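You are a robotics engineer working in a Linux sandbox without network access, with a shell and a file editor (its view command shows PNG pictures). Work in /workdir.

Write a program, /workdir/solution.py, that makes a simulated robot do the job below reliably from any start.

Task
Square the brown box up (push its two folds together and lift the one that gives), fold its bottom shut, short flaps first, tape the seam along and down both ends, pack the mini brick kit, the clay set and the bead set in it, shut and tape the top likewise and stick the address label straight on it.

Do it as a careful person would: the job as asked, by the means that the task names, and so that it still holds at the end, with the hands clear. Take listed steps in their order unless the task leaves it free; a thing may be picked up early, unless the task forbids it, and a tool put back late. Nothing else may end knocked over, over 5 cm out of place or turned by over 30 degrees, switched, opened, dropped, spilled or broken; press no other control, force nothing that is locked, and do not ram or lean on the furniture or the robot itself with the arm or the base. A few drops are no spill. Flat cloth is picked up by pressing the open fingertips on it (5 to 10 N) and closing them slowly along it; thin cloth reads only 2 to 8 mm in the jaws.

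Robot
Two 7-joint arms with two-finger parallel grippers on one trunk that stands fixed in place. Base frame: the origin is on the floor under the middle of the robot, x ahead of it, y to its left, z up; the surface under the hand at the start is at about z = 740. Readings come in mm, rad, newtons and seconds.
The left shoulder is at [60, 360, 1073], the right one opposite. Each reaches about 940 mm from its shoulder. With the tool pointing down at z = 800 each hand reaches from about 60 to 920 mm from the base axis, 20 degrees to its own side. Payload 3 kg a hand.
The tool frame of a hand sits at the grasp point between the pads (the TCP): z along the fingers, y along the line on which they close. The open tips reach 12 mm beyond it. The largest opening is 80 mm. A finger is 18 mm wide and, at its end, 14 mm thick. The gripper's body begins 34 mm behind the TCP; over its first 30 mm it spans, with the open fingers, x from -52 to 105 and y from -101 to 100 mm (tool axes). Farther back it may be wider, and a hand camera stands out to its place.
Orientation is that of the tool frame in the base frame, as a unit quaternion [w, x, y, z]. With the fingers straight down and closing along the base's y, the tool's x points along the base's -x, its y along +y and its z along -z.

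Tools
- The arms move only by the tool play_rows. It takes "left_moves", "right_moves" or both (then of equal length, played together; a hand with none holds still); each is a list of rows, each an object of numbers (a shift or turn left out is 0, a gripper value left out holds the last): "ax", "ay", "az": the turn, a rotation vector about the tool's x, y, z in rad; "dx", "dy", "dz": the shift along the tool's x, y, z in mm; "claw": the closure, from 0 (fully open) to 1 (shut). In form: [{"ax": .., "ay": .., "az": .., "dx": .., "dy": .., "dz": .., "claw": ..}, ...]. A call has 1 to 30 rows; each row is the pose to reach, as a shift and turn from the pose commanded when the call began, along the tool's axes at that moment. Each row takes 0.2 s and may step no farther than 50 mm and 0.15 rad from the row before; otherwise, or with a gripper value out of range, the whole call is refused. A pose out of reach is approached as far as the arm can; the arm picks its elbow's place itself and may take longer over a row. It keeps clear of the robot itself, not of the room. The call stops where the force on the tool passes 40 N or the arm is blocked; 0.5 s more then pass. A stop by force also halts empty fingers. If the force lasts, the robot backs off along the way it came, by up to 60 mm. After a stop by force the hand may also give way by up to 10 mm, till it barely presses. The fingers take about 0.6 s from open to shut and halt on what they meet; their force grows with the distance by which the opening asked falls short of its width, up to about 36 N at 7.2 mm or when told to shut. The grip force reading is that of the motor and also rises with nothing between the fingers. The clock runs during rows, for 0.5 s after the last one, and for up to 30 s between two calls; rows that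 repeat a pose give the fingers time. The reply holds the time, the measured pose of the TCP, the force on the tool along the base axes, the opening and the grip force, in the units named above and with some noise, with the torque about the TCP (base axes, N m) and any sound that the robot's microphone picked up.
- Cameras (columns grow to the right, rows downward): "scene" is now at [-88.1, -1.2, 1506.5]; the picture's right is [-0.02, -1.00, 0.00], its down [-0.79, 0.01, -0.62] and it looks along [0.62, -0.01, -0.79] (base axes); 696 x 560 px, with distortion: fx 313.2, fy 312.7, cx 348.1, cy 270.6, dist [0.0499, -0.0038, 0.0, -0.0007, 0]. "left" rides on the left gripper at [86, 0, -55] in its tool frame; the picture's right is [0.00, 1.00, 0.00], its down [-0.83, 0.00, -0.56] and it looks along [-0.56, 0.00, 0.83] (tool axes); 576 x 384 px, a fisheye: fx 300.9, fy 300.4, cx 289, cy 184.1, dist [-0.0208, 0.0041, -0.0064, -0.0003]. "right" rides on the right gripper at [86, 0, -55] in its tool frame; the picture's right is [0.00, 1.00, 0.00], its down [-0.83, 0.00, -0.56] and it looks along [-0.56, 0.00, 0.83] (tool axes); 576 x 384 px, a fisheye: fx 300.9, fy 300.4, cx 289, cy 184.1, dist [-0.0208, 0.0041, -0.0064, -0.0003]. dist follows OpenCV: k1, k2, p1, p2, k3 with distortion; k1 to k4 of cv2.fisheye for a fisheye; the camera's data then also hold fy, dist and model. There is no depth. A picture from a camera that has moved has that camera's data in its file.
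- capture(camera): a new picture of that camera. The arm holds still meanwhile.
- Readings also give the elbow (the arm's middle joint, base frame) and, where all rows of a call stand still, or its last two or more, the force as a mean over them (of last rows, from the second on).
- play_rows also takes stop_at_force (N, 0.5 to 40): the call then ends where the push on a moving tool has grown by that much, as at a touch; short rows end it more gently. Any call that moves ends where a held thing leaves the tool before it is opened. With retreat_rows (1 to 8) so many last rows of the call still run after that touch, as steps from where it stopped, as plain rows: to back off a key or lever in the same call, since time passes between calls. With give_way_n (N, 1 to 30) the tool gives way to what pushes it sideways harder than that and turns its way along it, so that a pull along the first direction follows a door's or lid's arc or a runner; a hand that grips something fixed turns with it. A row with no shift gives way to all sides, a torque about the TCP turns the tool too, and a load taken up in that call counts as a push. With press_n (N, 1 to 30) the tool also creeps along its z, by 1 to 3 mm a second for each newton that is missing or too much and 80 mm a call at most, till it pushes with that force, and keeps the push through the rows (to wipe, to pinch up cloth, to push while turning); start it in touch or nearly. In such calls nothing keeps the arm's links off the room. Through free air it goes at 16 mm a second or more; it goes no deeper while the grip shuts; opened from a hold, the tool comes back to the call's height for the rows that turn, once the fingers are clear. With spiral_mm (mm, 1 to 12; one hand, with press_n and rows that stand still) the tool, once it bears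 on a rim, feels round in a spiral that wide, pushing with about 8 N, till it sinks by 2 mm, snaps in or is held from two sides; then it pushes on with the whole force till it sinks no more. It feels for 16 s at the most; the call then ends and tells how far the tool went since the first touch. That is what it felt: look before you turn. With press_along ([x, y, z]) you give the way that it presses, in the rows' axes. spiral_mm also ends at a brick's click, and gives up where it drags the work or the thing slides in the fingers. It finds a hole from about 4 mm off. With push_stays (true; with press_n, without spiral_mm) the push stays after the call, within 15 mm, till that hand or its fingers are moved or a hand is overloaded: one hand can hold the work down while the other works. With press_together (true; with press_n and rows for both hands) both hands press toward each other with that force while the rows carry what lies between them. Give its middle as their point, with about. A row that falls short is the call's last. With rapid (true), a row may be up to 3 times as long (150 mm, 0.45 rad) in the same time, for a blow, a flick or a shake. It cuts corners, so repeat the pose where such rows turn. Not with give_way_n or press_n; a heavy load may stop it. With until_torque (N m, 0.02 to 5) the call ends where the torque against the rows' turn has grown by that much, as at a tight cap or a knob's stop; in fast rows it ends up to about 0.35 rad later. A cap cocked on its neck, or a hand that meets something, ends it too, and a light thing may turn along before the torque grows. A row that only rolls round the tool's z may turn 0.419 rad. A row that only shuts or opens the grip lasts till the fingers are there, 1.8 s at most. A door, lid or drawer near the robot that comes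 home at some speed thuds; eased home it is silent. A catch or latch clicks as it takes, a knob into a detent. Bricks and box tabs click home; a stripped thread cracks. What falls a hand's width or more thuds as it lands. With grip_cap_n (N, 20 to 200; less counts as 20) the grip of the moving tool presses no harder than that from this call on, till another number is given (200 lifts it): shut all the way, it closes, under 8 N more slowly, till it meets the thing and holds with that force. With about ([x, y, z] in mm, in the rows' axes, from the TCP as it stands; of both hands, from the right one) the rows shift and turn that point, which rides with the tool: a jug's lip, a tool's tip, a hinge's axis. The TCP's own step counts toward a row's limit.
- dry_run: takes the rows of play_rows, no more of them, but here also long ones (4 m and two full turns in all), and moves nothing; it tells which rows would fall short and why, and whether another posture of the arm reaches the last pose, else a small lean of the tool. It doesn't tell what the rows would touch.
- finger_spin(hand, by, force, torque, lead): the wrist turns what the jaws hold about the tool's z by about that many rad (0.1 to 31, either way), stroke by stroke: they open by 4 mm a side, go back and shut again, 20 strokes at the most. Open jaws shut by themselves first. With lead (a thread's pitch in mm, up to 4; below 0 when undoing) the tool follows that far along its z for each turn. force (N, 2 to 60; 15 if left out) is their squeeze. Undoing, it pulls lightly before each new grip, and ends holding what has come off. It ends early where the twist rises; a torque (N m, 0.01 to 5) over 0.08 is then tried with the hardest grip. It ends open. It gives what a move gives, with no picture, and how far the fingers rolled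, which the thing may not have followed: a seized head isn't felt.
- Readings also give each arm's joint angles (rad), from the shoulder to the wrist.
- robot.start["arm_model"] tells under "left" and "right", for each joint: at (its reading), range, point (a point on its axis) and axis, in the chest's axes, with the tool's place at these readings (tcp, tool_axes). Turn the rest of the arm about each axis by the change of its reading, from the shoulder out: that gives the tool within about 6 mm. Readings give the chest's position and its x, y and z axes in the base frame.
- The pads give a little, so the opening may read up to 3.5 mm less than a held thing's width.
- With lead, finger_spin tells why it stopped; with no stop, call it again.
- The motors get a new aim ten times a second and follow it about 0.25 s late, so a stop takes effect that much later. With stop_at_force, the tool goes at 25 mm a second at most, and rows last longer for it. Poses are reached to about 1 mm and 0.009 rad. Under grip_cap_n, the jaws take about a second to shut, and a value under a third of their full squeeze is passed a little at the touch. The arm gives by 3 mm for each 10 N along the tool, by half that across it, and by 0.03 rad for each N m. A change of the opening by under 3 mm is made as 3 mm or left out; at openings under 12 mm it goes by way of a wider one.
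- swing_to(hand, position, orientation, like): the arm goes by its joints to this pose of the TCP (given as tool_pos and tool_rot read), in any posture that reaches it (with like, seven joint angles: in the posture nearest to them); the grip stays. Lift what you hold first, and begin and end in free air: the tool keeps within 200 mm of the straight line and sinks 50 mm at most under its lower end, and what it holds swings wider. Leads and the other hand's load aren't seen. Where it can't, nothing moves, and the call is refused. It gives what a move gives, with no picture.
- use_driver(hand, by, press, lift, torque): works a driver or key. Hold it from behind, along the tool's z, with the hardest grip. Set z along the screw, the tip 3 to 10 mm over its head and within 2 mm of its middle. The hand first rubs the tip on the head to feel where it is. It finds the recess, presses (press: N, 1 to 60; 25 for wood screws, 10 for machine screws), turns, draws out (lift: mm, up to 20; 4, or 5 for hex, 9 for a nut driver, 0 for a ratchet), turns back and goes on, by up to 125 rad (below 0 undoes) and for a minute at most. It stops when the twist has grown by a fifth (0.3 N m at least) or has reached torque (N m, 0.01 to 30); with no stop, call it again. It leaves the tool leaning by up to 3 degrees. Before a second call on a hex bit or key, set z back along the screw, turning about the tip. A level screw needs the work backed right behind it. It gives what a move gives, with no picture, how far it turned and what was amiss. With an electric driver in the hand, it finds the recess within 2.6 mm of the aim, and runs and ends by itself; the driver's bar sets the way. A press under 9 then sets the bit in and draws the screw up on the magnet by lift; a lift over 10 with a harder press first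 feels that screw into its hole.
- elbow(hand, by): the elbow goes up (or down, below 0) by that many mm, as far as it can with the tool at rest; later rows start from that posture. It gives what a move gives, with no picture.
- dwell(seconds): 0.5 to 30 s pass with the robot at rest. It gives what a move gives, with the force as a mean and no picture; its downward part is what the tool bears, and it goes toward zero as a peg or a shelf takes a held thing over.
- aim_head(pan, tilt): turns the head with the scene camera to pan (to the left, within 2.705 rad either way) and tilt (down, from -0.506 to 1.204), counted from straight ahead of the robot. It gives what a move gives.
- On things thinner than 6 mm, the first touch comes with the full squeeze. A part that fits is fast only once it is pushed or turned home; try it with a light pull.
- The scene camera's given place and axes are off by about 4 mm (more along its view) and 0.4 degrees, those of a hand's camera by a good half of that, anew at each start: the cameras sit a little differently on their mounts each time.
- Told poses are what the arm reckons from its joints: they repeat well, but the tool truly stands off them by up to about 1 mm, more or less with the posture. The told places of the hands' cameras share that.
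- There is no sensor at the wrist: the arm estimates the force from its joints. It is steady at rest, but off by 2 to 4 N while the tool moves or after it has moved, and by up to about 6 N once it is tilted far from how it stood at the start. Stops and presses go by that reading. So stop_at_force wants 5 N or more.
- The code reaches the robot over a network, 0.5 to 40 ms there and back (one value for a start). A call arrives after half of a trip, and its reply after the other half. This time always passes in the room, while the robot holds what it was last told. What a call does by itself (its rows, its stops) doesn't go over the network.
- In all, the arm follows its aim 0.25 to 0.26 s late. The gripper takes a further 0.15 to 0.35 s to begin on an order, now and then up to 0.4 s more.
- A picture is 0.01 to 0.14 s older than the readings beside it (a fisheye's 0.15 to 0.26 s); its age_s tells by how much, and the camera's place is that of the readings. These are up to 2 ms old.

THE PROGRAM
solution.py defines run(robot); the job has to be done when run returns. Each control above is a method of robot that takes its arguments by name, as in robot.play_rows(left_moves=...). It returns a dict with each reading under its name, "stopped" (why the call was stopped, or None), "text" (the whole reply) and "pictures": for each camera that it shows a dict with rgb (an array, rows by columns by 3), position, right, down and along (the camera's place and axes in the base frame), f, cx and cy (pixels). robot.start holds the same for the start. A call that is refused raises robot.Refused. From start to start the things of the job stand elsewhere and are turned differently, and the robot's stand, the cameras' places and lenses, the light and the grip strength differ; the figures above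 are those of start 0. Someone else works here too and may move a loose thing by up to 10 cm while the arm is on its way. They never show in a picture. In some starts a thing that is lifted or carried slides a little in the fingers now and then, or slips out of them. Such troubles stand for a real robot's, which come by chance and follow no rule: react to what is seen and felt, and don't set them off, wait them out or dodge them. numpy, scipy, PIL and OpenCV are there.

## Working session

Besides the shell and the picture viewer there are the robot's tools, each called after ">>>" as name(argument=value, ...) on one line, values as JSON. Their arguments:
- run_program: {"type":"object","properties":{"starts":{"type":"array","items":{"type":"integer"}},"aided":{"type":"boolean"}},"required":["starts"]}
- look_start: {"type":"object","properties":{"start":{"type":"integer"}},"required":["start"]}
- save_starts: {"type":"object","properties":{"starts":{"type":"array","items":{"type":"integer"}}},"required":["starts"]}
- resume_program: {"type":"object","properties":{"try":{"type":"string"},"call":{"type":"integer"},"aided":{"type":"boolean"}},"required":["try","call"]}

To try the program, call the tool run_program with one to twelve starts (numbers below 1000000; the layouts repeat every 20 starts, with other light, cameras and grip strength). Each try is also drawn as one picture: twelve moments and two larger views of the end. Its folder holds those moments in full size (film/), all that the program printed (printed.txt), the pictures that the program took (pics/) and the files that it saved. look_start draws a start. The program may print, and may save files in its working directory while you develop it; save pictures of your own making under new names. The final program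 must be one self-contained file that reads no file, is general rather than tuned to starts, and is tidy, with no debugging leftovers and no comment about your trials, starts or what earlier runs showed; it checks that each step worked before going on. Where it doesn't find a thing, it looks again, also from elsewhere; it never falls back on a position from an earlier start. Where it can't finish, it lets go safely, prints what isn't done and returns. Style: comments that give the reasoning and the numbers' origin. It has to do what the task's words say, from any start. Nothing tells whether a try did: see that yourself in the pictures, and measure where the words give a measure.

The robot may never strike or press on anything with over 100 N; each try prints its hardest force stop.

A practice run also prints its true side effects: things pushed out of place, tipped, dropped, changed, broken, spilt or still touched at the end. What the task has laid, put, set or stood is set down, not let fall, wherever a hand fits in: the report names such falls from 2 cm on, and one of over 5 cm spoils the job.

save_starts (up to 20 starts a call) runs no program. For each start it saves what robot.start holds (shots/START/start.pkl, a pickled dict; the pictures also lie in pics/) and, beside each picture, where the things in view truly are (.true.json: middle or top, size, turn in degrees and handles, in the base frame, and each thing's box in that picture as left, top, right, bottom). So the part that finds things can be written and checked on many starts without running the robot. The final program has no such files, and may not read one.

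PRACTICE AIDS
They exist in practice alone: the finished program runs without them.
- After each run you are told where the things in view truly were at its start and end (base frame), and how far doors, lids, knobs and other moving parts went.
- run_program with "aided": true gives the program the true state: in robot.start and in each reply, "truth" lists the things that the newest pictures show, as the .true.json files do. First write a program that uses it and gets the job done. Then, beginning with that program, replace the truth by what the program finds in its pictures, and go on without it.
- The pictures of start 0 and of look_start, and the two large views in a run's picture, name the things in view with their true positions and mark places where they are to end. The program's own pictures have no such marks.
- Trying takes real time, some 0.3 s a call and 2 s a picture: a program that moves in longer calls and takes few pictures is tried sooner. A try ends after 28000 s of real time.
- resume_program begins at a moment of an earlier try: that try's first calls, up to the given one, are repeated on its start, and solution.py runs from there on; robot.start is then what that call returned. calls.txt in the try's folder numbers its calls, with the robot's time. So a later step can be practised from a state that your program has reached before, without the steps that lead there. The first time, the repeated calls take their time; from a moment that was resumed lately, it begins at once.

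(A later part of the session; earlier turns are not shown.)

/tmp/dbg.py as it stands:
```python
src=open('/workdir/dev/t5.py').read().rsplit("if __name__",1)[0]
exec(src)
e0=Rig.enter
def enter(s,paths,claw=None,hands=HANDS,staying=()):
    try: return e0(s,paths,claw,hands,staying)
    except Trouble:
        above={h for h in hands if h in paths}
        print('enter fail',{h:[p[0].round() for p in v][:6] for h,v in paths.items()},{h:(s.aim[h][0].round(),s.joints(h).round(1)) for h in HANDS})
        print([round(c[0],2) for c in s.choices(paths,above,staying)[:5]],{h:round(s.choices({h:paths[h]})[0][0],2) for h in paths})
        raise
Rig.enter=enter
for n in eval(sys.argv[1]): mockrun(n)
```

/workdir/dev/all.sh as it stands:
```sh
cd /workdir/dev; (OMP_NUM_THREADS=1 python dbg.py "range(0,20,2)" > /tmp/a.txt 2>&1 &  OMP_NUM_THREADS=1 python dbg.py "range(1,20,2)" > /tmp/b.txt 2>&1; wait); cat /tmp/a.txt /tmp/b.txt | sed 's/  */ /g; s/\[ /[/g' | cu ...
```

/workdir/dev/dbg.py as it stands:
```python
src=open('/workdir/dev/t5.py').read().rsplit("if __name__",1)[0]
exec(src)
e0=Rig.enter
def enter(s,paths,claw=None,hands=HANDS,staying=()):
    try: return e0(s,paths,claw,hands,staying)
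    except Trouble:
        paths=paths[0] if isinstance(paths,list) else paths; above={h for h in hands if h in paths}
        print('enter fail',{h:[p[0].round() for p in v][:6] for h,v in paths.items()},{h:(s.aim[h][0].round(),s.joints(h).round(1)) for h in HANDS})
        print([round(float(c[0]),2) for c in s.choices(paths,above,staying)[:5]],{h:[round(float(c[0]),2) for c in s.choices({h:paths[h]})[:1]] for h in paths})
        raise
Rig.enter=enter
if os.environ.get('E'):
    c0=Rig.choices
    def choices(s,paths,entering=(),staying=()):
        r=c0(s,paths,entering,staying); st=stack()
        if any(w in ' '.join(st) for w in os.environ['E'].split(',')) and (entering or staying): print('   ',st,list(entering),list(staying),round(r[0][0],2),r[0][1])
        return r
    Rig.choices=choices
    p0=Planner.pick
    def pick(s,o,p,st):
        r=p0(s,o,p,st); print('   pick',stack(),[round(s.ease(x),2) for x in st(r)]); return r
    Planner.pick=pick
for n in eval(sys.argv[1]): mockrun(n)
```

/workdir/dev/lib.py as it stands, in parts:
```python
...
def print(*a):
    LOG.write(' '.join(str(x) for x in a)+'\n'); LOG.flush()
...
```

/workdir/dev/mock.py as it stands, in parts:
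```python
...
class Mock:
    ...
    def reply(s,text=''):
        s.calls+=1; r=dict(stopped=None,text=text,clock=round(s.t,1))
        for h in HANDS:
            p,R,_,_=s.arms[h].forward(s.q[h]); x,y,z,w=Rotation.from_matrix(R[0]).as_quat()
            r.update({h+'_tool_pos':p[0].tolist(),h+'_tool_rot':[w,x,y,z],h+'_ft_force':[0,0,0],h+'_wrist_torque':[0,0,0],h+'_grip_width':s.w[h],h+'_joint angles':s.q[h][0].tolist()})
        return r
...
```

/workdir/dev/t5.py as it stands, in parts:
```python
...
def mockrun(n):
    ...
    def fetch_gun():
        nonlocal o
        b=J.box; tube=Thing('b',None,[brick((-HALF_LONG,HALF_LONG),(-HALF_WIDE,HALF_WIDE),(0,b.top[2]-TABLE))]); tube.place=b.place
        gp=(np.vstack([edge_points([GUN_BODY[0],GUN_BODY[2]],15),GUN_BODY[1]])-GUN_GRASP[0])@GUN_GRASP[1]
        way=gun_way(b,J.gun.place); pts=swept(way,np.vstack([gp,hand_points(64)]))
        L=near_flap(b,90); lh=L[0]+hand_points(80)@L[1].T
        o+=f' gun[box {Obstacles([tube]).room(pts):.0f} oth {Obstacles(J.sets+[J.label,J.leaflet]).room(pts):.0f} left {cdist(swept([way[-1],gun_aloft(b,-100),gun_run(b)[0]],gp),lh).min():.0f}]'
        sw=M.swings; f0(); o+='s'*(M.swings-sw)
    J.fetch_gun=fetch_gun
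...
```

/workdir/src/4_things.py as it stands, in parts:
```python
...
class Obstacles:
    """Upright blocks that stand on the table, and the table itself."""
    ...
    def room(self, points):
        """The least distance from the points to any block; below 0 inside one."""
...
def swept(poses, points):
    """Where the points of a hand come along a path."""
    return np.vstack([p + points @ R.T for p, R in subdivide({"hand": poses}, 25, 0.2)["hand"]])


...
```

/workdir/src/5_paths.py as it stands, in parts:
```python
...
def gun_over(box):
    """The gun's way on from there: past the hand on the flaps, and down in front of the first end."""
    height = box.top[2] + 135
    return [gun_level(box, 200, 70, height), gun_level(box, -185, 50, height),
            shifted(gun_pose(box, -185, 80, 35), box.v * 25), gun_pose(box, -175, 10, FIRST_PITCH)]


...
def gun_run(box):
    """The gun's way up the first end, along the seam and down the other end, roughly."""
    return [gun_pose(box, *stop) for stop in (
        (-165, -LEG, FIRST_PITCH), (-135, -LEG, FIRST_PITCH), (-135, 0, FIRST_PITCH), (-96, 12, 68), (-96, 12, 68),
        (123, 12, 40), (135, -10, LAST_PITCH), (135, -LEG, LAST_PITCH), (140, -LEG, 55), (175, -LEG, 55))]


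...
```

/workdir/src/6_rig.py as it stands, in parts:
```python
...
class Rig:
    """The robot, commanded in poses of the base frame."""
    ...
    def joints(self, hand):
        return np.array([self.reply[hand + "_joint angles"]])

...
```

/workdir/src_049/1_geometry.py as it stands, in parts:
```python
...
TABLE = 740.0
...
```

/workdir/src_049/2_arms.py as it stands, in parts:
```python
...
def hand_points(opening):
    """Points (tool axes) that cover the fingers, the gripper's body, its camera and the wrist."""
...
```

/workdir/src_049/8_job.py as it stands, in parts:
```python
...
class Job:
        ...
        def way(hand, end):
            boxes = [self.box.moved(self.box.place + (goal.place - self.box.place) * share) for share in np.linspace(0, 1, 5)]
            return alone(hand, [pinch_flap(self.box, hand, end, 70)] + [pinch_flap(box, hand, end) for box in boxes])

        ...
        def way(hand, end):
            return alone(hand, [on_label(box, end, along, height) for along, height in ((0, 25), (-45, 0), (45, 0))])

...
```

```bash
cd /workdir; cat src/6_rig.py src/7_plan.py
```

```text
# ---------------------------------------------------------------------------------- the robot
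class Stopped(Trouble):
    """The robot ended a move early."""


class Rig:
    """The robot, commanded in poses of the base frame."""

    TRAVEL = 1130  # hands cross the table and change posture this high, 110 mm over the standing box

    def __init__(self, robot):
        self.robot, self.reply = robot, robot.start
        self.arms = {hand: Arm(robot.start, hand) for hand in HANDS}
        self.aim = {hand: self.pose(hand) for hand in HANDS}
        self.first = {hand: self.joints(hand)[0] for hand in HANDS}
        self.casts = {}   # each camera's picture of the table's grey
        self.shifts = {}  # corrections to the cameras' told places
        self.sounds = ""

    def call(self, control, **arguments):
        self.reply = getattr(self.robot, control)(**arguments)
        self.sounds += "".join(line for line in self.reply["text"].splitlines() if line.startswith("heard"))
        return self.reply

    def pose(self, hand):
        w, x, y, z = self.reply[hand + "_tool_rot"]
        return np.array(self.reply[hand + "_tool_pos"]), Rotation.from_quat([x, y, z, w]).as_matrix()

    def joints(self, hand):
        return np.array([self.reply[hand + "_joint angles"]])

    def force(self, hand):
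        return np.array(self.reply[hand + "_ft_force"])

    def torque(self, hand):
        return np.array(self.reply[hand + "_wrist_torque"])

    def opening(self, hand):
        return self.reply[hand + "_grip_width"]

    def rows(self, hand, poses, claw=None):
        """Poses as the robot takes them: shifts and turns from the hand's aim."""
        origin, axes = self.aim[hand]
        return [dict(zip(("dx", "dy", "dz", "ax", "ay", "az", "claw"),
                         map(float, [*axes.T @ (p - origin), *rotvec(axes.T @ R), *[claw] * (claw is not None)])))
                for p, R in poses]

    def move(self, paths, pace=45, claw=None, **options):
        """Plays {hand: [pose, ...]} at no more than `pace` mm a row (0.2 s).  `claw` may differ by hand."""
        claws = claw if isinstance(claw, dict) else dict.fromkeys(HANDS, claw)
        steps = subdivide({hand: [self.aim[hand], *path] for hand, path in paths.items()}, pace, 0.14)
        for first in range(1, max(map(len, steps.values())), 30):
            batch = {hand: poses[first:first + 30] for hand, poses in steps.items()}
            reply = self.call("play_rows", **{hand + "_moves": self.rows(hand, poses, claws[hand])
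                                              for hand, poses in batch.items()}, **options)
            self.aim.update({hand: poses[-1] for hand, poses in batch.items()})
            if reply["stopped"] or "out of reach" in reply["text"]:
                self.aim.update({hand: self.pose(hand) for hand in (HANDS if reply["stopped"] else batch)})
                raise Stopped(reply["stopped"] or "a pose was out of reach")

    def go(self, poses, pace=45, claw=None):
        self.move({hand: [pose] for hand, pose in poses.items()}, pace, claw)

    def grip(self, hand, claw, force=200):
        self.move({hand: [self.aim[hand]] * 2}, claw=claw, grip_cap_n=force)

    def feel(self, poses, push, goal, depths):
        """Goes to poses(depth), depth by depth, till push() has grown by `goal`.  Gives that depth, or None."""
        before = push()
        for depth in depths:
            self.go(poses(depth))
            if push() - before >= goal:
                return depth
        return None

    # ------------------------------------------------------------------------------ postures
    def overhead(self, hand, pose, height=TRAVEL):
        """A pose raised to the travelling height, and drawn in where the arm could not reach it there."""
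        position, R = raised(pose, height)
        reach = position - R[:, 2] * 250 - self.arms[hand].points[1]  # from the shoulder to the wrist, 740 mm at the most
        spare = math.sqrt(max(720 ** 2 - reach[2] ** 2, 0)) / norm(reach[:2])
        return position + vec(*reach[:2], 0) * min(spare - 1, 0), R

    def scores(self, paths, entering, staying):
        """The ease of playing paths side by side, for each left posture with each right one; and those postures.

        A hand that is `entering` comes to its path from above, as it stands (None) or after a swing.  One
        that is `staying` goes on from where it is.  Any other is free to choose its posture later.
        """
        steps = subdivide({hand: [self.aim[hand] if hand in staying else self.overhead(hand, path[0]), *path]
                           for hand, path in paths.items()}, 40, 0.14)
        lead = subdivide({hand: [self.aim[hand], steps[hand][0]] for hand in entering}, 40, 0.14)
        count, waiting = max(map(len, steps.values())), max(map(len, lead.values()), default=0)
        eases, postures, hopeful, balls = {}, {}, {}, {}
        for hand, arm in self.arms.items():
            now = self.joints(hand)
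            ease, starts, trail = vec(0.5), [None], np.tile(now, (count, 1, 1))
            if hand in staying:
                ease, trail = arm.follow(now, steps[hand])
                ease = vec(0.5) if entering else ease  # it has no choice, so it is only in the other's way
            elif hand in entering:
                lead_ease, way = arm.follow(now, lead[hand])
                starts = np.vstack([way[-1], arm.postures(steps[hand][0])])
                ease, trail = arm.follow(starts, steps[hand])
                ease[0] = min(ease[0], lead_ease[0])
                # A swing takes time and is less foreseeable, so it has to be clearly better.
                ease[1:] -= np.clip(ease[1:], 0, 0.5) * (0.4 + 0.03 * np.abs(starts[1:] - now).sum(1))
                starts = [None, *starts[1:]]
            elif hand in paths:
                starts = np.vstack([now, arm.postures(steps[hand][0])])
                ease, trail = arm.follow(starts, steps[hand])
            if isinstance(paths, Laden):
                ease = np.minimum(ease, np.maximum(arm.elbow_room(trail[::2]), 0.01))
            trail = np.concatenate([np.tile(now, (waiting, len(ease), 1)), trail])
            if hand in entering:
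                trail[:waiting, 0] = way[:, 0]
            hopeful[hand] = ease > min(ease.max(), 0) - 0.05
            centres, radii = arm.balls(trail[::2, hopeful[hand]].reshape(-1, 7))
            eases[hand], postures[hand] = ease, starts
            balls[hand] = centres.reshape(-1, hopeful[hand].sum(), len(radii), 3), radii
        score = np.minimum.outer(eases["left"], eases["right"])
        if entering or staying or len(paths) == 2:
            room = np.full(score.shape, -9.0)  # the robot stops by itself where these balls come within 30 mm
            room[np.ix_(hopeful["left"], hopeful["right"])] = (gaps(balls["left"], balls["right"]) - 30) / 100
            score = np.minimum(score, room)
        return score + 1e-3 * np.add.outer(eases["left"], eases["right"]), postures

    def choices(self, paths, entering=(), staying=()):
        """Ways to play paths, the best first: (ease, {hand: posture to swing to beforehand, or None}).

        `paths` may be a list of such, which the left hand plays from one posture while the right one changes its own.
        """
        first, *others = paths if isinstance(paths, list) else [paths]
        score, postures = self.scores(first, entering, staying)
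        for other in others:
            score = np.minimum(score, self.scores(other, entering, staying)[0].max(1, keepdims=True))
        order = np.dstack(np.unravel_index(np.argsort(-score, axis=None), score.shape))[0]
        return [(score[i, j], {"left": postures["left"][i], "right": postures["right"][j]}) for i, j in order]

    def swing(self, hand, pose, posture):
        x, y, z, w = map(float, Rotation.from_matrix(pose[1]).as_quat())
        reply = self.call("swing_to", hand=hand, position=pose[0].tolist(), orientation=[w, x, y, z],
                          like=posture.tolist())
        self.aim[hand] = self.pose(hand) if reply["stopped"] else pose
        if reply["stopped"]:
            raise Stopped(reply["stopped"])

    def jams(self, paths):
        """The hands whose arms the robot itself foresees getting stuck on these paths, which the model here can miss."""
        for shift, swing in ((45, 0.15), (70, 0.22), (100, 0.3), (180, 0.6), (400, 1.2)):
            steps = subdivide({hand: [self.aim[hand], *path] for hand, path in paths.items()}, shift, swing)
            if max(map(len, steps.values())) <= 31:
                break
        text = self.robot.dry_run(**{hand + "_moves": self.rows(hand, poses[1:31]) for hand, poses in steps.items()})["text"]
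        if len(paths) == 2 and "meet the other arm" in text:
            return HANDS
        return [hand for hand in paths if re.search(hand + r" hand would fall short[^\n]*at its end", text)]

    def enter(self, paths, claw=None, hands=HANDS, staying=()):
        """Brings the hands over the starts of their paths, in postures from which these can be played."""
        ahead = paths[0] if isinstance(paths, list) else paths
        above = {hand: self.overhead(hand, ahead[hand][0]) for hand in hands if hand in ahead}
        self.rise(above)
        refused, jamming = [], []

        def untried(postures):
            """No swing that was refused, and not the same postures as when the arms would have jammed."""
            def alike(hand, q):
                return np.abs((self.joints(hand) if postures[hand] is None else postures[hand]) - q).max() < 0.3

            return not (any(postures[hand] is not None and alike(hand, q) for hand, q in refused)
                        or any(all(alike(hand, q) for hand, q in stuck.items()) for stuck in jamming))

        for attempt in range(9):
            ease, postures = next((option for option in self.choices(paths, above, staying) if untried(option[1])), (-1, {}))
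            try:
                if attempt == 0 and ease < 0 or attempt == 4:
                    self.untangle(above)
                    refused = []
                elif ease > -0.15:
                    swings = [hand for hand in above if postures[hand] is not None]
                    if len(swings) < len(above):
                        self.go({hand: pose for hand, pose in above.items() if hand not in swings}, claw=claw)
                    for hand in swings:
                        refused.append((hand, postures[hand]))
                        self.swing(hand, above[hand], postures[hand])
                        refused.pop()
                    if swings and claw is not None:
                        self.go(above, claw=claw)
                    stuck = {hand: self.joints(hand) for hand in self.jams({hand: ahead[hand] for hand in (*above, *staying)})
                             if hand in above}
                    if not stuck or len(jamming) > 2:
                        return
                    jamming.append(stuck)
            except (Stopped, self.robot.Refused):
                continue
        if not jamming:
            raise Trouble("the arms find no posture for the next step")

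    def way_up(self, hand, height):
        """A hand's way straight up.  It tips on the way where its wrist would else come to a limit."""
        def ease(way):
            steps = subdivide({hand: [self.aim[hand], *way]}, 40, 0.14)[hand]
            return min(self.arms[hand].follow(self.joints(hand), steps)[0][0], -0.1)  # below that it is not reached

        low, (position, R) = raised(self.aim[hand], 950), self.overhead(hand, self.aim[hand], height)
        tips = [np.eye(3)] + [turn(heading(yaw), 30) for yaw in range(0, 360, 60)]
        return max(([low, (position, tip @ R)] for tip in tips), key=ease)

    def rise(self, hands):
        """Lifts the hands to the travelling height; less where the arms would jam, but clear of the standing box."""
        if all(self.aim[hand][0][2] > self.TRAVEL - 1 for hand in hands):
            return
        for height in (self.TRAVEL, 1080, 1040, 1000):
            paths = {hand: self.way_up(hand, height) for hand in hands}
            if self.choices(paths, staying=hands)[0][0] > 0:
                break
        try:
            self.move(paths)
        except Stopped:
            if min(self.aim[hand][0][2] for hand in hands) < 980:
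                raise

    def untangle(self, hands):
        """Takes the hands out to their own sides, with the elbows up as the robot started.

        The robot refuses a swing for which it finds no way; from another place it mostly finds one.
        """
        self.rise(hands)
        for hand in hands:
            side = vec(470, SIDES[hand] * 330 - 100, self.TRAVEL)
            for via in (side, side + (90, 0, 60), side + (0, SIDES[hand] * 150, 120), None):
                try:
                    self.swing(hand, (side, lean(X)), self.first[hand])
                    break
                except (Stopped, self.robot.Refused):
                    if via is not None:
                        with contextlib.suppress(Stopped):
                            self.go({hand: (via, self.aim[hand][1])})

    # ------------------------------------------------------------------------------ cameras
    def look(self, *cameras):
        """New views.  The robot's own parts are masked out of them."""
        views = []
        for camera in cameras:
            picture = self.robot.capture(camera=camera)["pictures"][camera]
            balls = [(vec(60, y, 780), 110) for y in (360, -360)]  # the arms' feet
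            for hand, arm in self.arms.items():
                if hand != camera:
                    centres, radii = arm.balls(self.joints(hand))
                    balls += zip(centres[0], radii + 14)
                (tcp, R), half = self.pose(hand), self.opening(hand) / 2
                balls += [(tcp + R @ (0, side * (half + y), z), radius) for side in (1, -1)
                          for y, z, radius in ((7, 4, 17), (13, -12, 19), (17, -27, 21))]
                balls += [(tcp + R @ (0, y, -63), 40) for y in range(-90, 91, 20)]
            views.append(View(picture, balls, self.casts.get(camera), self.shifts.get(camera, 0.0)))
            self.casts.setdefault(camera, views[-1].grey)
        return views


# ---------------------------------------------------------------------------------- the plan
def sweep(paths, opening=60):
    """The points that the hands pass through on {hand: [pose, ...]}, as far as they are low enough to meet anything."""
    points = np.vstack([swept(path, hand_points(opening)) for path in paths.values()])
    return points[points[:, 2] < TABLE + 285]


class Planner:
    """Chooses where on the table each stage is done, by the room there and by what the arms can do."""

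    ROOM = 5      # the least distance planned from anything; the cameras err by 2 to 3 mm
    EASY = 0.12   # rad from the joints' limits that is good enough
    GUN_POINTS = (np.vstack(GUN_BODY) - GUN_GRIP) @ GUN_GRASP[1]  # the held gun, in tool axes

    def __init__(self, rig, edge, gun, fixed, loose):
        self.rig, self.edge, self.gun, self.fixed, self.loose = rig, edge, gun, fixed, loose

    def inside(self, point):
        """How far a point lies in from the table's near edge."""
        return (vec(point[0], point[1], TABLE) - self.edge[0]) @ self.edge[1]

    def ease(self, *stages):
        """The ease of the hardest of these paths; the rest are not played once one is hopeless."""
        worst = 0.5
        for paths in stages:
            worst = min(worst, self.rig.choices(paths)[0][0])
            if worst < 0:
                break
        return worst

    def pick(self, options, points, stages):
        """The first option that has room and is easy, else the easiest.  Those with sets in the way come later."""
        fixed, loose = Obstacles(self.fixed), Obstacles(self.loose)

        def roomy():
            later = []
            for rank, option in enumerate(options):
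                while later and later[0][0] < rank - 40:
                    yield later.pop(0)[1]
                swept_points = points(option)
                if swept_points[:, 2].min() > TABLE - 3 and fixed.room(swept_points) > self.ROOM:
                    if loose.room(swept_points) > self.ROOM:
                        yield option
                    else:
                        later.append((rank, option))
            yield from (option for _, option in later)

        best = (0.0, None)
        for tried, option in enumerate(itertools.islice(roomy(), 90)):
            best = max(best, (self.ease(*stages(option)), option), key=lambda pair: pair[0])
            if best[0] >= (self.EASY if tried < 14 else self.EASY / 2):
                break
        if best[1] is None:
            raise Trouble("there is no place on the table where the arms can do the next step")
        return best[1]

    @staticmethod
    def slide_points(place, goal):
        return np.vstack([edge_points(placed([FLAT], place + (goal - place) * share)) for share in (0.3, 0.6, 1)])

    @staticmethod
    def flat_points(place):
        return np.vstack([sweep(squaring(place), 48), edge_points(placed([FLAT], place)), sweep(first_hold(place), 30)])

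    def flat_place(self, place):
        """Where the box can be squared: where it lies, or the shortest slide away."""
        shifts = sorted(itertools.product(range(-75, 76, 15), range(-90, 91, 15), range(-32, 33, 8)),
                        key=lambda s: math.hypot(s[0], s[1], 3 * s[2]))
        fixed = Obstacles(self.fixed)
        places = (place + shift for shift in shifts if not any(shift)
                  or self.inside(place + shift) > 110 and fixed.room(self.slide_points(place, place + shift)) > 3)
        return self.pick(places, self.flat_points, lambda place: [squaring(place), first_hold(place)])

    def work_stages(self, box):
        """The hands' paths for shutting and taping a box where it stands."""
        box = box.with_flaps(0, -87 * (box.tilt == 0))
        return [shutting(box, self.gun.place), both(short_flaps(box, SHORT_TRACK))] + [both(splay(box))] * box.splayed

    def work_points(self, box):
        (tape, flaps), *others = self.work_stages(box)
        splayed = box.with_flaps(0, -87 * (box.tilt == 0)).parts()
        return np.vstack([sweep({"left": tape["left"]}), *map(sweep, [flaps, *others]), edge_points(splayed[:1] + splayed[5:]),
                          swept(gun_run(box)[:2], self.GUN_POINTS)])

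    @staticmethod
    def carry_points(carry):
        goal = edge_points(carry.goal.parts())
        return np.vstack([sweep(carry.whole(), 30), goal[goal[:, 2] > TABLE]])

    def places(self, best, xs, ys, yaws):
        """Places on a grid, the nearest to `best` first; the box's seam has to be well over the table."""
        grid = [vec(*place) for place in itertools.product(xs, ys, yaws) if self.inside(place) > 88]
        return sorted(grid, key=lambda place: norm((place - best) * (1, 0.5, 4)))

    def work_places(self, box, tilt):
        """The right arm gets its wrist round the gun only near the robot, with the box turned toward it."""
        others = Obstacles([thing for thing in self.fixed if thing is not self.gun])
        for place in self.places((430, -180, 68), range(400, 501, 10), range(-300, -59, 30), (54, 61, 68, 75)):
            shut = box.moved(place, tilt).with_flaps(90, 90)
            fetching = swept(gun_way(shut, self.gun.place), np.vstack([hand_points(64), self.GUN_POINTS]))
            if min(Obstacles([shut.obstacle()]).room(fetching), others.room(fetching),
                   others.room(sweep({"right": gun_run(shut)}))) > self.ROOM:
                yield place

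    def to_bottom_work(self, box):
        """The carry that stands the lying box on its top flaps, where its bottom can be shut and taped."""
        def points(carry):
            return np.vstack([self.carry_points(carry), self.work_points(carry.goal), sweep(both(back(carry).arrive()), 30)])

        def back(carry):
            return Carry(carry.goal, carry.goal.moved(carry.goal.place, 90), 65)

        carries = (Carry(box, box.moved(place, 180), roll) for place in self.work_places(box, 180) for roll in (-25, -10))
        return self.pick(carries, points, lambda carry: [both(back(carry).arrive()), carry.whole(), *self.work_stages(carry.goal)])

    def to_side(self, box):
        """The carry that lays it down again, squarely before the robot, where the next grip is easy."""
        def onward(carry):
            return Carry(carry.goal, carry.goal.moved(carry.goal.place, 0), 65)

        places = self.places((490, -170, 90), range(380, 581, 20), range(-320, -59, 20), (80, 90, 100, 110))
        return self.pick((Carry(box, box.moved(place, 90), 65) for place in places if self.inside(place) > 115),
                         lambda carry: np.vstack([self.carry_points(carry), self.carry_points(onward(carry))]),
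                         lambda carry: [carry.whole(), onward(carry).whole()])

    def to_upright(self, box):
        places = [box.place] + self.places(box.place, range(380, 581, 20), range(-320, -59, 20), (80, 90, 100, 110))
        return self.pick((Carry(box, box.moved(place, 0), roll) for place in places for roll in (65, 75)),
                         self.carry_points, lambda carry: [carry.whole()])

    def top_work(self, box):
        """Where the upright box can be packed, shut and taped."""
        return self.pick((box.moved(place) for place in self.work_places(box, 0)), self.work_points, self.work_stages)

    def in_the_way(self, thing, points, boxes):
        """Whether a set lies among the points, or so near to a box that it could not be picked up."""
        near = Obstacles(boxes)
        return min(Obstacles([thing]).room(points), near.room(edge_points(placed(thing.shape, thing.place))),
                   max(set_grasp(thing, thing.place, end, near)[1] for end in (1, -1))) < self.ROOM

    def aside(self, thing, points, boxes):
        """The nearest place for a set that is clear of the points and the boxes, with room for the fingers beside it."""
        others = Obstacles([other for other in self.fixed + self.loose + boxes if other is not thing])
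        leftmost = max(other.place[1] for other in self.fixed + self.loose) + 40  # the table is known to reach so far
        spare = Thing(thing.name, thing.colour, thing.shape)
        for shift in sorted(itertools.product(range(-240, 241, 20), range(-240, 241, 20), (0, -30, 30, -60, 60, 90)), key=norm):
            spare.place = thing.place + shift
            block = edge_points(placed(thing.shape, spare.place), 15)
            if min(map(self.inside, block)) > 0 and spare.place[1] < leftmost and others.room(block) > 12 \
                    and Obstacles([spare]).room(points) > 18 \
                    and all(set_grasp(thing, spare.place, end, others)[1] >= 5 for end in (1, -1)):
                return spare.place
        raise Trouble(f"there is no room to set the {thing.name} aside")
```

```bash
cd /workdir; python - <<'E'
s=open('dev/t5.py').read()
old=s[s.index("        o+=f' gun[box"):s.index("        sw=M.swings; f0(); o+='s'")]
new='''        o+=f' gun[box {Obstacles([tube]).room(pts):.0f} oth {Obstacles(J.sets+[J.label,J.leaflet]).room(pts):.0f} left {cdist(swept([way[-1],*gun_over(b),gun_run(b)[0]],np.vstack([gp,hand_points(64)])),lh).min():.0f} low {swept(gun_run(b),hand_points(22))[:,2].min()-TABLE:.0f}]'
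'''
open('dev/t5.py','w').write(s.replace(old,new))
E
time bash dev/all.sh
```

```text
 0 [440 -180 68] gun[box 61 oth 187 left 23 low 95]s [480 -220 90] clL(room 2) beR [430 -150 68] brL clL beR gun[box 66 oth 186 left 23 low 12]s | sim 635s swings 15 cpu 20
 2 clL slide[-15. 30. 0.] [440 -180 68] gun[box 34 oth 138 left 23 low 95]s [480 -140 90] [430 -150 68] brR clL beR gun[box 42 oth 183 left 23 low 12]s | sim 652s swings 29 cpu 23
 4 [470 -180 68] gun[box 53 oth 91 left 23 low 95]s [500 -240 90] [470 -120 68] brL gap17=23 clL beR gun[box 61 oth 91 left 23 low 12] | sim 615s swings 23 cpu 16
 6 brR [440 -180 68] gun[box 61 oth 179 left 23 low 95] [460 -200 90] beR [430 -150 68] brR clR beL gun[box 68 oth 178 left 23 low 12]s | sim 650s swings 24 cpu 20
 8 brL slide[-30. 0. 8.] [440 -180 68] gun[box 42 oth 46 left 23 low 95]s [480 -180 90] [430 -150 68] brL clL beL gun[box 48 oth 46 left 23 low 12]s | sim 645s swings 26 cpu 20
10 [440 -180 68] gun[box 56 oth 228 left 23 low 95]s [480 -180 90] [430 -150 68] brL clL beL(room 3) gun[box 60 oth 226 left 23 low 12]s | sim 607s swings 21 cpu 18
12 [440 -180 68] gun[box 61 oth 141 left 23 low 95] [460 -220 90] brL [430 -150 68] brL clL beR gun[box 70 oth 141 left 23 low 12]s | sim 622s swings 22 cpu 20
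14 [440 -180 68] gun[box 34 oth 135 left 23 low 95]s [480 -160 90] [430 -150 68] brL clL beL(room 4) gun[box 42 oth 135 left 23 low 12]s | sim 617s swings 23 cpu 16
16 slide[0. -15. 0.] [440 -180 68] gun[box 49 oth 126 left 23 low 95]s [460 -180 90] beR [430 -150 68] brL clL beR gun[box 55 oth 184 left 23 low 12]s | sim 640s swings 22 cpu 17
18 slide[-30. 15. 16.] [450 -210 68] gap6=20 gun[box 61 oth 223 left 23 low 95] [500 -300 110] [450 -240 54] brR clL beL gun[box 52 oth 232 left 23 low 12]s | sim 620s swings 22 cpu 61
 1 [440 -180 68] gun[box 58 oth 178 left 23 low 95]s [480 -140 90] [430 -150 68] brL clL beR gun[box 62 oth 201 left 23 low 12]s | sim 599s swings 19 cpu 17
 3 slide[-15. 0. 0.] [420 -150 68] gun[box 43 oth 156 left 23 low 95]s [480 -160 90] beL [420 -150 68] brR clL beL gun[box 46 oth 156 left 23 low 12]s | sim 641s swings 22 cpu 26
 5 slide[0. 30. 0.] [440 -180 68] gun[box 57 oth 96 left 23 low 95]s [460 -180 90] brL [440 -180 61] brL clL beL gun[box 56 oth 96 left 23 low 12]s | sim 642s swings 23 cpu 23
 7 [440 -180 68] gun[box 61 oth 177 left 23 low 95]s [480 -200 90] [430 -150 68] brR clL beL gun[box 66 oth 177 left 23 low 12]s | sim 598s swings 19 cpu 17
enter fail {'left': [array([465., 90., 1130.])], 'right': [array([465., -390., 1130.])]} {'left': (array([358., -118., 935.]), array([[-0.6, -1.2, 1.8, 2.3, 1.6, 0.4, -0.2]])), 'right': (array([467., -502., 910.]), array([[0.4, -0.1, -0.8, 2.8, 0.1, 0.1, -0.4]]))}
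[0.25, 0.25, 0.25, 0.25, 0.25] {'left': [0.5], 'right': [0.5]}
 9 slide[0. -15. 8.] clL slide[0. 0. 8.] [430 -180 68] gap6=30 gun[box 47 oth 190 left 23 low 95]s [480 -180 90] lim14=0.05 beL [410 -150 68] brR clL beL lim20=0.06 gun[box 52 oth 189 left 23 low 12]s FAIL 28 stick_label: a pose was out of reach [('stick_label', 613), ('peel_label', 592), ('see_box', 67), ('enter', 5), ('enter',
11 [440 -180 68] gun[box 57 oth 129 left 23 low 95]s [480 -180 90] beR [430 -150 68] brL clL beR gun[box 60 oth 129 left 23 low 12]s | sim 639s swings 26 cpu 19
13 [440 -180 68] gun[box 48 oth 166 left 23 low 95]s [480 -180 90] beR [430 -150 68] brL clL beR gun[box 55 oth 179 left 23 low 12]s | sim 623s swings 22 cpu 16
15 [440 -180 68] gun[box 51 oth 183 left 23 low 95]s [460 -160 90] beL(room 1) [430 -150 68] brR clR(room -1) beL gun[box 58 oth 183 left 23 low 12]s | sim 642s swings 30 cpu 15
17 slide[-15. -15. 0.] [440 -180 68] gun[box 52 oth 93 left 23 low 95]s [480 -180 90] [430 -150 68] brL clL beR gun[box 56 oth 159 left 23 low 12]s | sim 632s swings 27 cpu 16
19 [440 -180 68] gun[box 54 oth 147 left 23 low 95]s [480 -180 90] [430 -150 68] brL clL beR(room -1) gun[box 59 oth 147 left 23 low 12]s | sim 604s swings 19 cpu 16
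real	3m51.322s
user	6m58.033s
sys	0m3.137s
```

```bash
cd /workdir; cat dev/dbg.py; sed -n 1,200p dev/t3.py | head -120; cat src/2_arms.py
```

```text
src=open('/workdir/dev/t5.py').read().rsplit("if __name__",1)[0]
exec(src)
e0=Rig.enter
def enter(s,paths,claw=None,hands=HANDS,staying=()):
    try: return e0(s,paths,claw,hands,staying)
    except Trouble:
        paths=paths[0] if isinstance(paths,list) else paths; above={h for h in hands if h in paths}
        print('enter fail',{h:[p[0].round() for p in v][:6] for h,v in paths.items()},{h:(s.aim[h][0].round(),s.joints(h).round(1)) for h in HANDS})
        print([round(float(c[0]),2) for c in s.choices(paths,above,staying)[:5]],{h:[round(float(c[0]),2) for c in s.choices({h:paths[h]})[:1]] for h in paths})
        raise
Rig.enter=enter
if os.environ.get('E'):
    c0=Rig.choices
    def choices(s,paths,entering=(),staying=()):
        r=c0(s,paths,entering,staying); st=stack()
        if any(w in ' '.join(st) for w in os.environ['E'].split(',')) and (entering or staying): print('   ',st,list(entering),list(staying),round(r[0][0],2),r[0][1])
        return r
    Rig.choices=choices
    p0=Planner.pick
    def pick(s,o,p,st):
        r=p0(s,o,p,st); print('   pick',stack(),[round(s.ease(x),2) for x in st(r)]); return r
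    Planner.pick=pick
for n in eval(sys.argv[1]): mockrun(n)
exec(open('/workdir/dev/mock.py').read())
LL=pickle.load(open('/workdir/dev/layouts.pkl','rb'))
def world(n):
    L=layout(n); th={'mini brick kit':set_of('brick kit'),'clay set':set_of('clay set'),'bead set':set_of('bead set'),'address label':Label(),'red tape gun':Thing('gun','red',GUN_RED,GUN_BODY),'box leaflet':Leaflet()}
    for k,t in th.items(): t.place=L[k]
    if th['red tape gun'].place is None: th['red tape gun'].place=LL[n][0]['gun']
    if th['box leaflet'].place is None: th['box leaflet'].place=vec(L['edge'][0]+510,L['brown box'][1],0)
    return L,th
if __name__=='__main__':
  for n in eval(sys.argv[1]):
    L,th=world(n); rig=Rig(Mock(n)); T=list(th.values()); P=Planner(rig,(vec(L['edge'][0],0,TABLE),X),T[4],T[3:],T[:3]); t0=time.time()
    def tag(pts): return ''.join(t.name[1] for t in T[:3] if Obstacles([t]).room(pts)<5)
    pl=P.flat_place(L['brown box']); o=f"{n:2d} e{L['edge'][0]:.0f} slide {pl-L['brown box']} {tag(P.flat_points(pl))} {time.time()-t0:.0f}s"
    c=P.to_bottom_work(opened(pl))
    if c is None: print(o,'no W'); continue
    o+=f" W{c.goal.place} {[round(P.ease(s),2) for s in [c.whole()]+P.work_stages(c.goal)]} {tag(np.vstack([P.carry_points(c),P.work_points(c.goal)]))} {time.time()-t0:.0f}s"
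    c=P.to_side(c.goal)
    if c is None: print(o,'no M'); continue
    o+=f" M{c.goal.place} {P.ease(c.whole()):.2f} {tag(P.carry_points(c))} {time.time()-t0:.0f}s"
    w=P.top_work_place(c.goal)
    if w is None: print(o,'no W2'); continue
    b=c.goal.moved(w,0); o+=f" W2{w} {[round(P.ease(s),2) for s in P.work_stages(b)]} {tag(P.work_points(b))} direct {P.ease(Carry(c.goal,b,65).whole()):.2f} {time.time()-t0:.0f}s"
    print(o.replace('np.float64',''),flush=True)
# ---------------------------------------------------------------------------------- the arms
# Balls (x, y, z, radius; tool axes) that wrap the gripper's body, camera and wrist.
HAND_BALLS = np.array([(0, 70, -70, 38), (0, -70, -70, 38), (0, 0, -70, 46), (90, 0, -65, 22),
                       (0, 0, -125, 55), (0, 0, -175, 58), (0, 0, -235, 55)], float)
MAST = vec(-200, 0)


class Arm:
    """One arm's kinematics, for many postures at once.

    The robot follows rows with the least joint motion, so where a path takes the joints depends on
    the posture it starts from.  Playing the path here first shows which postures stay off the limits.
    """

    def __init__(self, start, hand):
        model = start["arm_model"][hand]
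        chest, origin = np.array(start["chest axes"]).T, np.array(start["chest position"])
        self.zero = np.array(model["at"])
        self.low, self.high = np.array(model["range"]).T
        self.points = np.array(model["point"]) @ chest.T + origin
        self.axes = np.array([unit(a) for a in model["axis"]]) @ chest.T
        self.tcp = chest @ model["tcp"] + origin
        self.tool = Rotation.from_matrix(chest @ np.array(model["tool_axes"]).T).as_matrix()
        self.cross = np.array([np.cross(np.eye(3), a) for a in self.axes])

    def forward(self, q):
        """TCP, tool axes, joint points and joint axes of the postures q."""
        angle = (q - self.zero)[..., None, None]
        turns = np.eye(3) + np.sin(angle) * self.cross + (1 - np.cos(angle)) * (self.cross @ self.cross)
        R = turns[:, 0]
        points, axes = [np.broadcast_to(self.points[0], (len(q), 3))], [R @ self.axes[0]]
        for j in range(1, 7):
            points.append(points[-1] + R @ (self.points[j] - self.points[j - 1]))
            axes.append(R @ self.axes[j])
            R = R @ turns[:, j]
        tcp = points[-1] + R @ (self.tcp - self.points[6])
        return tcp, R @ self.tool, np.stack(points, 1), np.stack(axes, 1)

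    def approach(self, q, pose, damping=1e-4):
        """One least-motion step toward a pose; also the miss (m or rad) before that step."""
        tcp, R, points, axes = self.forward(q)
        twist = pose[1] @ R.transpose(0, 2, 1)
        sine = (twist - twist.transpose(0, 2, 1))[:, (2, 0, 1), (1, 2, 0)] / 2
        size = np.linalg.norm(sine, axis=1) + 1e-12
        angle = np.arctan2(size, (np.trace(twist, axis1=1, axis2=2) - 1) / 2)
        miss = np.hstack([(pose[0] - tcp) / 1000, sine * (angle / size)[:, None]])
        jacobian_t = np.concatenate([np.cross(axes, tcp[:, None] - points) / 1000, axes], 2)
        gram = jacobian_t.transpose(0, 2, 1) @ jacobian_t + damping * np.eye(6)
        step = (jacobian_t @ np.linalg.solve(gram, miss[..., None]))[..., 0]
        step *= np.minimum(1, 0.5 / (np.abs(step).max(1, keepdims=True) + 1e-9))
        return np.clip(q + step, self.low, self.high), np.abs(miss).max(1)

    def postures(self, pose, tries=140):
        """A spread of the postures that reach a pose."""
        q = self.low + (self.high - self.low) * np.random.default_rng(0).uniform(0.1, 0.9, (tries, 7))
        for k in range(28):
            q, miss = self.approach(q, pose, 1e-2 if k < 18 else 1e-5)
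        found = np.zeros((0, 7))
        for posture in q[miss < 1e-3]:
            if (np.abs(found - posture).max(1) > 0.12).all():
                found = np.vstack([found, posture])
        return found

    def follow(self, q, poses):
        """Plays a path of short steps from the postures q.  Gives each one's ease and its postures along the way.

        Ease is the least distance (rad) to a joint limit; it is cut where joints race (near a
        singularity), where the elbow hangs low over the table and where the path is not reached.
        """
        ease, trail = np.full(len(q), 0.5), []
        for pose in poses:
            before = q
            for _ in range(2):
                q = self.approach(q, pose)[0]
            tcp, _, points, _ = self.forward(q)
            room = np.minimum(q - self.low, self.high - q)
            room[:, 3] = np.minimum(room[:, 3], q[:, 3] - 0.47)  # there the arm is straight
            room[:, 5] = np.minimum(room[:, 5], abs(q[:, 5]) - 0.1)  # past a straight wrist, postures are unforeseeable
            ease = np.minimum.reduce([ease, room.min(1), 0.75 - 1.5 * np.abs(q - before).max(1),
                                      0.6 - np.linalg.norm(tcp - pose[0], axis=1) / 3, (points[:, 3, 2] - 1000) / 200])
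            trail.append(q)
        return ease, np.array(trail)

    def balls(self, q):
        """Centres (one row of them for each posture) and radii of balls that wrap the arm."""
        tcp, R, points, axes = self.forward(q)
        shoulder, elbow, wrist = points[:, 1], points[:, 3], points[:, 5]
        back = axes[:, 4] * np.sign(((elbow - wrist) * axes[:, 4]).sum(1, keepdims=True))
        links = [shoulder - Z * 110, shoulder - Z * 220, wrist + back * 300, wrist + back * 210]
        links += [shoulder + (points[:, 2] - shoulder) * share for share in (0.35, 0.7)]
        for side in (1, -1):  # the joints' housings stand out along their axes
            links += [shoulder + side * 60 * axes[:, 1], elbow + side * 58 * axes[:, 3],
                      wrist + side * 35 * axes[:, 5], wrist + back * 105 + side * 35 * axes[:, 5]]
        hand = tcp[:, None] + np.einsum("nij,kj->nki", R, HAND_BALLS[:, :3])
        return np.concatenate([np.stack(links, 1), hand], 1), np.r_[[63] * len(links), HAND_BALLS[:, 3]]

    def elbow_room(self, trail):
        """Like ease, but from the head's mast and the arm's own shoulder; near those the robot swings the elbow off."""
        centres, radii = self.balls(trail.reshape(-1, 7))
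        shoulder, outer = [0, 1, 6, 10], [2, 3, 8, 9, *range(12, 21)]
        mast = (np.linalg.norm(centres[..., :2] - MAST, axis=2) - radii).min(1)
        own = (np.linalg.norm(centres[:, outer, None] - centres[:, None, shoulder], axis=3)
               - radii[outer, None] - radii[shoulder]).min((1, 2))
        return np.minimum(mast - 30, own - 10).reshape(len(trail), -1).min(0) / 170


def gaps(left, right):
    """The least distance between the arms for each pair of postures; centres are by (step, posture, ball)."""
    least = np.inf
    for a, b in zip(left[0], right[0]):
        spans = cdist(a.reshape(-1, 3), b.reshape(-1, 3)).reshape(*a.shape[:2], *b.shape[:2])
        least = np.minimum(least, (spans - left[1][:, None, None] - right[1]).min((1, 3)))
    return least


def hand_points(opening):
    """Points (tool axes) that cover the fingers, the gripper's body, its camera and the wrist."""
    inner = opening / 2
    ring = np.array([(cosd(a), sind(a), 0) for a in range(0, 360, 30)])
    return np.vstack([
        brick((-9, 9), (-inner - 14, -inner, inner, inner + 14), (12, -5)),
        brick((-10, 10), (-inner - 25, inner + 25), (-25,)),
        brick((-25, 25), np.linspace(-101, 101, 7), (-37, -70, -105)),
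        brick((-52,), (-16, 16), (-45, -85)),
        brick((50, 75, 105), (-12, 12), (-50, -80)),
        ring * 70 - Z * 130, ring * 62 - Z * 200, ring * 62 - Z * 270])
```

```bash
cd /workdir; cat dev/mock.py | head -120
```

```text
exec(open('/workdir/dev/core.py').read())
import time
def layout(n):
    n%=20; T=truths(n); L=pickle.load(open('/workdir/dev/layouts.pkl','rb'))[n]; out={'edge':(L[1][0][0],X.copy())}
    extra={6:{'red tape gun':dict(centre=[429,-596],yaw=10)},15:{'red tape gun':dict(centre=[429,-496],yaw=10)}}
    T.update(extra.get(n,{}))
    for k in('brown box','mini brick kit','clay set','bead set','address label','red tape gun','box leaflet'):
        if k in T: out[k]=true_place(k,T[k])
        else: out[k]=None
    return out
def true_place(k,g):
    c=vec(*g['centre'][:2],g['yaw'])
    if k=='brown box': c[:2]+=85*heading(c[2])[:2]; c[2]+=180
    if k=='box leaflet': c[2]+=90; c[:2]-=92*heading(c[2])[:2]
    if k=='address label': c[2]+=270
    return c
def q2R(q): return Rotation.from_quat([q[1],q[2],q[3],q[0]]).as_matrix()
def stack():
    f=sys._getframe(); st=[]
    while f:
        if f.f_code.co_filename.endswith(('8_job.py','6_rig.py')) and f.f_code.co_name not in('call','move','go'): st.append(f'{f.f_code.co_name}:{f.f_lineno}')
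        f=f.f_back
    return st
class Mock:
    class Refused(Exception): pass
    def __init__(s,n):
        s.start=pickle.load(open(f'/workdir/shots/{n%20}/start.pkl','rb')); s.arms={h:Arm(s.start,h) for h in HANDS}
        s.q={h:np.array([s.start[h+'_joint angles']]) for h in HANDS}; s.cmd={h:(np.array(s.start[h+'_tool_pos']),q2R(s.start[h+'_tool_rot'])) for h in HANDS}
        s.w={h:80. for h in HANDS}; s.t=0; s.calls=0; s.swings=0; s.gap=999; s.room=9
    def reply(s,text=''):
        s.calls+=1; r=dict(stopped=None,text=text,clock=round(s.t,1))
        for h in HANDS:
            p,R,_,_=s.arms[h].forward(s.q[h]); x,y,z,w=Rotation.from_matrix(R[0]).as_quat()
            r.update({h+'_tool_pos':p[0].tolist(),h+'_tool_rot':[w,x,y,z],h+'_ft_force':[0,0,0],h+'_wrist_torque':[0,0,0],h+'_grip_width':s.w[h],h+'_joint angles':s.q[h][0].tolist()})
        return r
    def play_rows(s,**kw):
        rows={h:kw[h+'_moves'] for h in HANDS if h+'_moves' in kw}; base=dict(s.cmd); s.t+=.5
        assert len({len(r) for r in rows.values()})==1
        for i in range(len(next(iter(rows.values())))):
            s.t+=.2
            for h in rows:
                r=rows[h][i]; p=base[h][0]+base[h][1]@[r['dx'],r['dy'],r['dz']]; R=base[h][1]@Rotation.from_rotvec([r['ax'],r['ay'],r['az']]).as_matrix()
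                assert norm(p-s.cmd[h][0])<50 and norm(rotvec(R.T@s.cmd[h][1]))<.15
                s.cmd[h]=(p,R)
                if 'claw' in r: assert 0<=r['claw']<=1; s.w[h]=80*(1-r['claw'])
                for _ in range(5): s.q[h],miss=s.arms[h].approach(s.q[h],(p,R))
                a=s.arms[h]; rm=np.minimum(s.q[h]-a.low,a.high-s.q[h]).min()
                if rm<s.room: s.room=rm; s.lim=f"{stack()} {h} row {i} {p.round()} {s.q[h][0]}"
                if miss[0]>.01: return s.reply(f'{h} out of reach {s.q[h]}')
            (cl,rl),(cr,rr)=(s.arms[h].balls(s.q[h]) for h in HANDS); d=cdist(cl[0],cr[0])-rl[:,None]-rr
            if d.min()<s.gap:
                s.gap=d.min(); f=sys._getframe(); st=[]
                while f: 
                    if f.f_code.co_filename.endswith(('8_job.py',)): st.append(f'{f.f_code.co_name}:{f.f_lineno}')
                    f=f.f_back
                s.where=f"{st} row {i} balls {[int(x) for x in np.unravel_index(d.argmin(),d.shape)]} L{s.cmd['left'][0].round()} {s.q['left'][0]} R{s.cmd['right'][0].round()} {s.q['right'][0]}"
        return s.reply()
    def swing_to(s,hand,position,orientation,like):
        s.q[hand]=np.array([like]); s.cmd[hand]=(np.array(position),q2R(orientation)); s.t+=3; s.swings+=1
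        for _ in range(20): s.q[hand],_m=s.arms[hand].approach(s.q[hand],s.cmd[hand])
        return s.reply()
    def dry_run(s,**k): return dict(text='')
    def dwell(s,seconds): s.t+=seconds; return s.reply()
    def aim_head(s,**k): return s.reply()
```

```bash
cd /workdir/dev; cat > /tmp/d9.py <<'E'
import sys,os
sys.argv=['x','[]']
exec(open('/workdir/dev/dbg.py').read())
r0=Rig.rise
def rise(s,hands):
    pre={h:(s.aim[h],s.joints(h)) for h in hands}
    try: return r0(s,hands)
    except Stopped:
        print(s.reply['text']); 
        for h in pre: print(h,pre[h][0][0].round(),pre[h][0][1].round(2).tolist(),pre[h][1].round(2), s.arms[h].low.round(2), s.arms[h].high.round(2))
        raise
Rig.rise=rise
mockrun(9)
E
OMP_NUM_THREADS=1 python /tmp/d9.py 2>&1 | cut -c1-400
```

```text
right out of reach [[ 0.4 -0.1 -0.8  2.8  0.1  0.1 -0.4]]
left [ 358. -118.  920.] [[-0.66, 0.37, 0.66], [0.26, 0.93, -0.26], [-0.71, 0.0, -0.71]] [[-0.6 -1.3  1.8  2.3  1.7  0.4 -0.2]] [-2.9 -1.7 -2.9  0.1 -2.9 -0.6 -3.6] [2.9 1.7 2.9 3.  2.9 3.1 2.1]
right [ 468. -501.  869.] [[-0.95, 0.0, 0.3], [0.0, 1.0, -0.0], [-0.3, 0.0, -0.95]] [[ 1.   0.2 -1.2  2.7  1.2  0.2 -1.3]] [-2.9 -1.7 -2.9  0.1 -2.9 -0.6 -3.6] [2.9 1.7 2.9 3.  2.9 3.1 2.1]
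enter fail {'left': [array([ 465.,   90., 1130.])], 'right': [array([ 465., -390., 1130.])]} {'left': (array([ 358., -118.,  935.]), array([[-0.6, -1.2,  1.8,  2.3,  1.6,  0.4, -0.2]])), 'right': (array([ 467., -502.,  910.]), array([[ 0.4, -0.1, -0.8,  2.8,  0.1,  0.1, -0.4]]))}
[0.25, 0.25, 0.25, 0.25, 0.25] {'left': [0.5], 'right': [0.5]}
 9 slide[  0. -15.   8.] clL slide[0. 0. 8.] [ 430 -180   68] gap6=30 gun[box 47 oth 190 left 23 low 95]s [ 480 -180   90] lim14=0.05 beL [ 410 -150   68] brR clL beL lim20=0.06 gun[box 52 oth 189 left 23 low 12]s FAIL 28 stick_label: a pose was out of reach [('stick_label', 613), ('peel_label', 592), ('see_box', 67), ('enter', 5), ('enter', 163), ('rise', 7), ('rise', 219), ('move', 59)] {'left':
```

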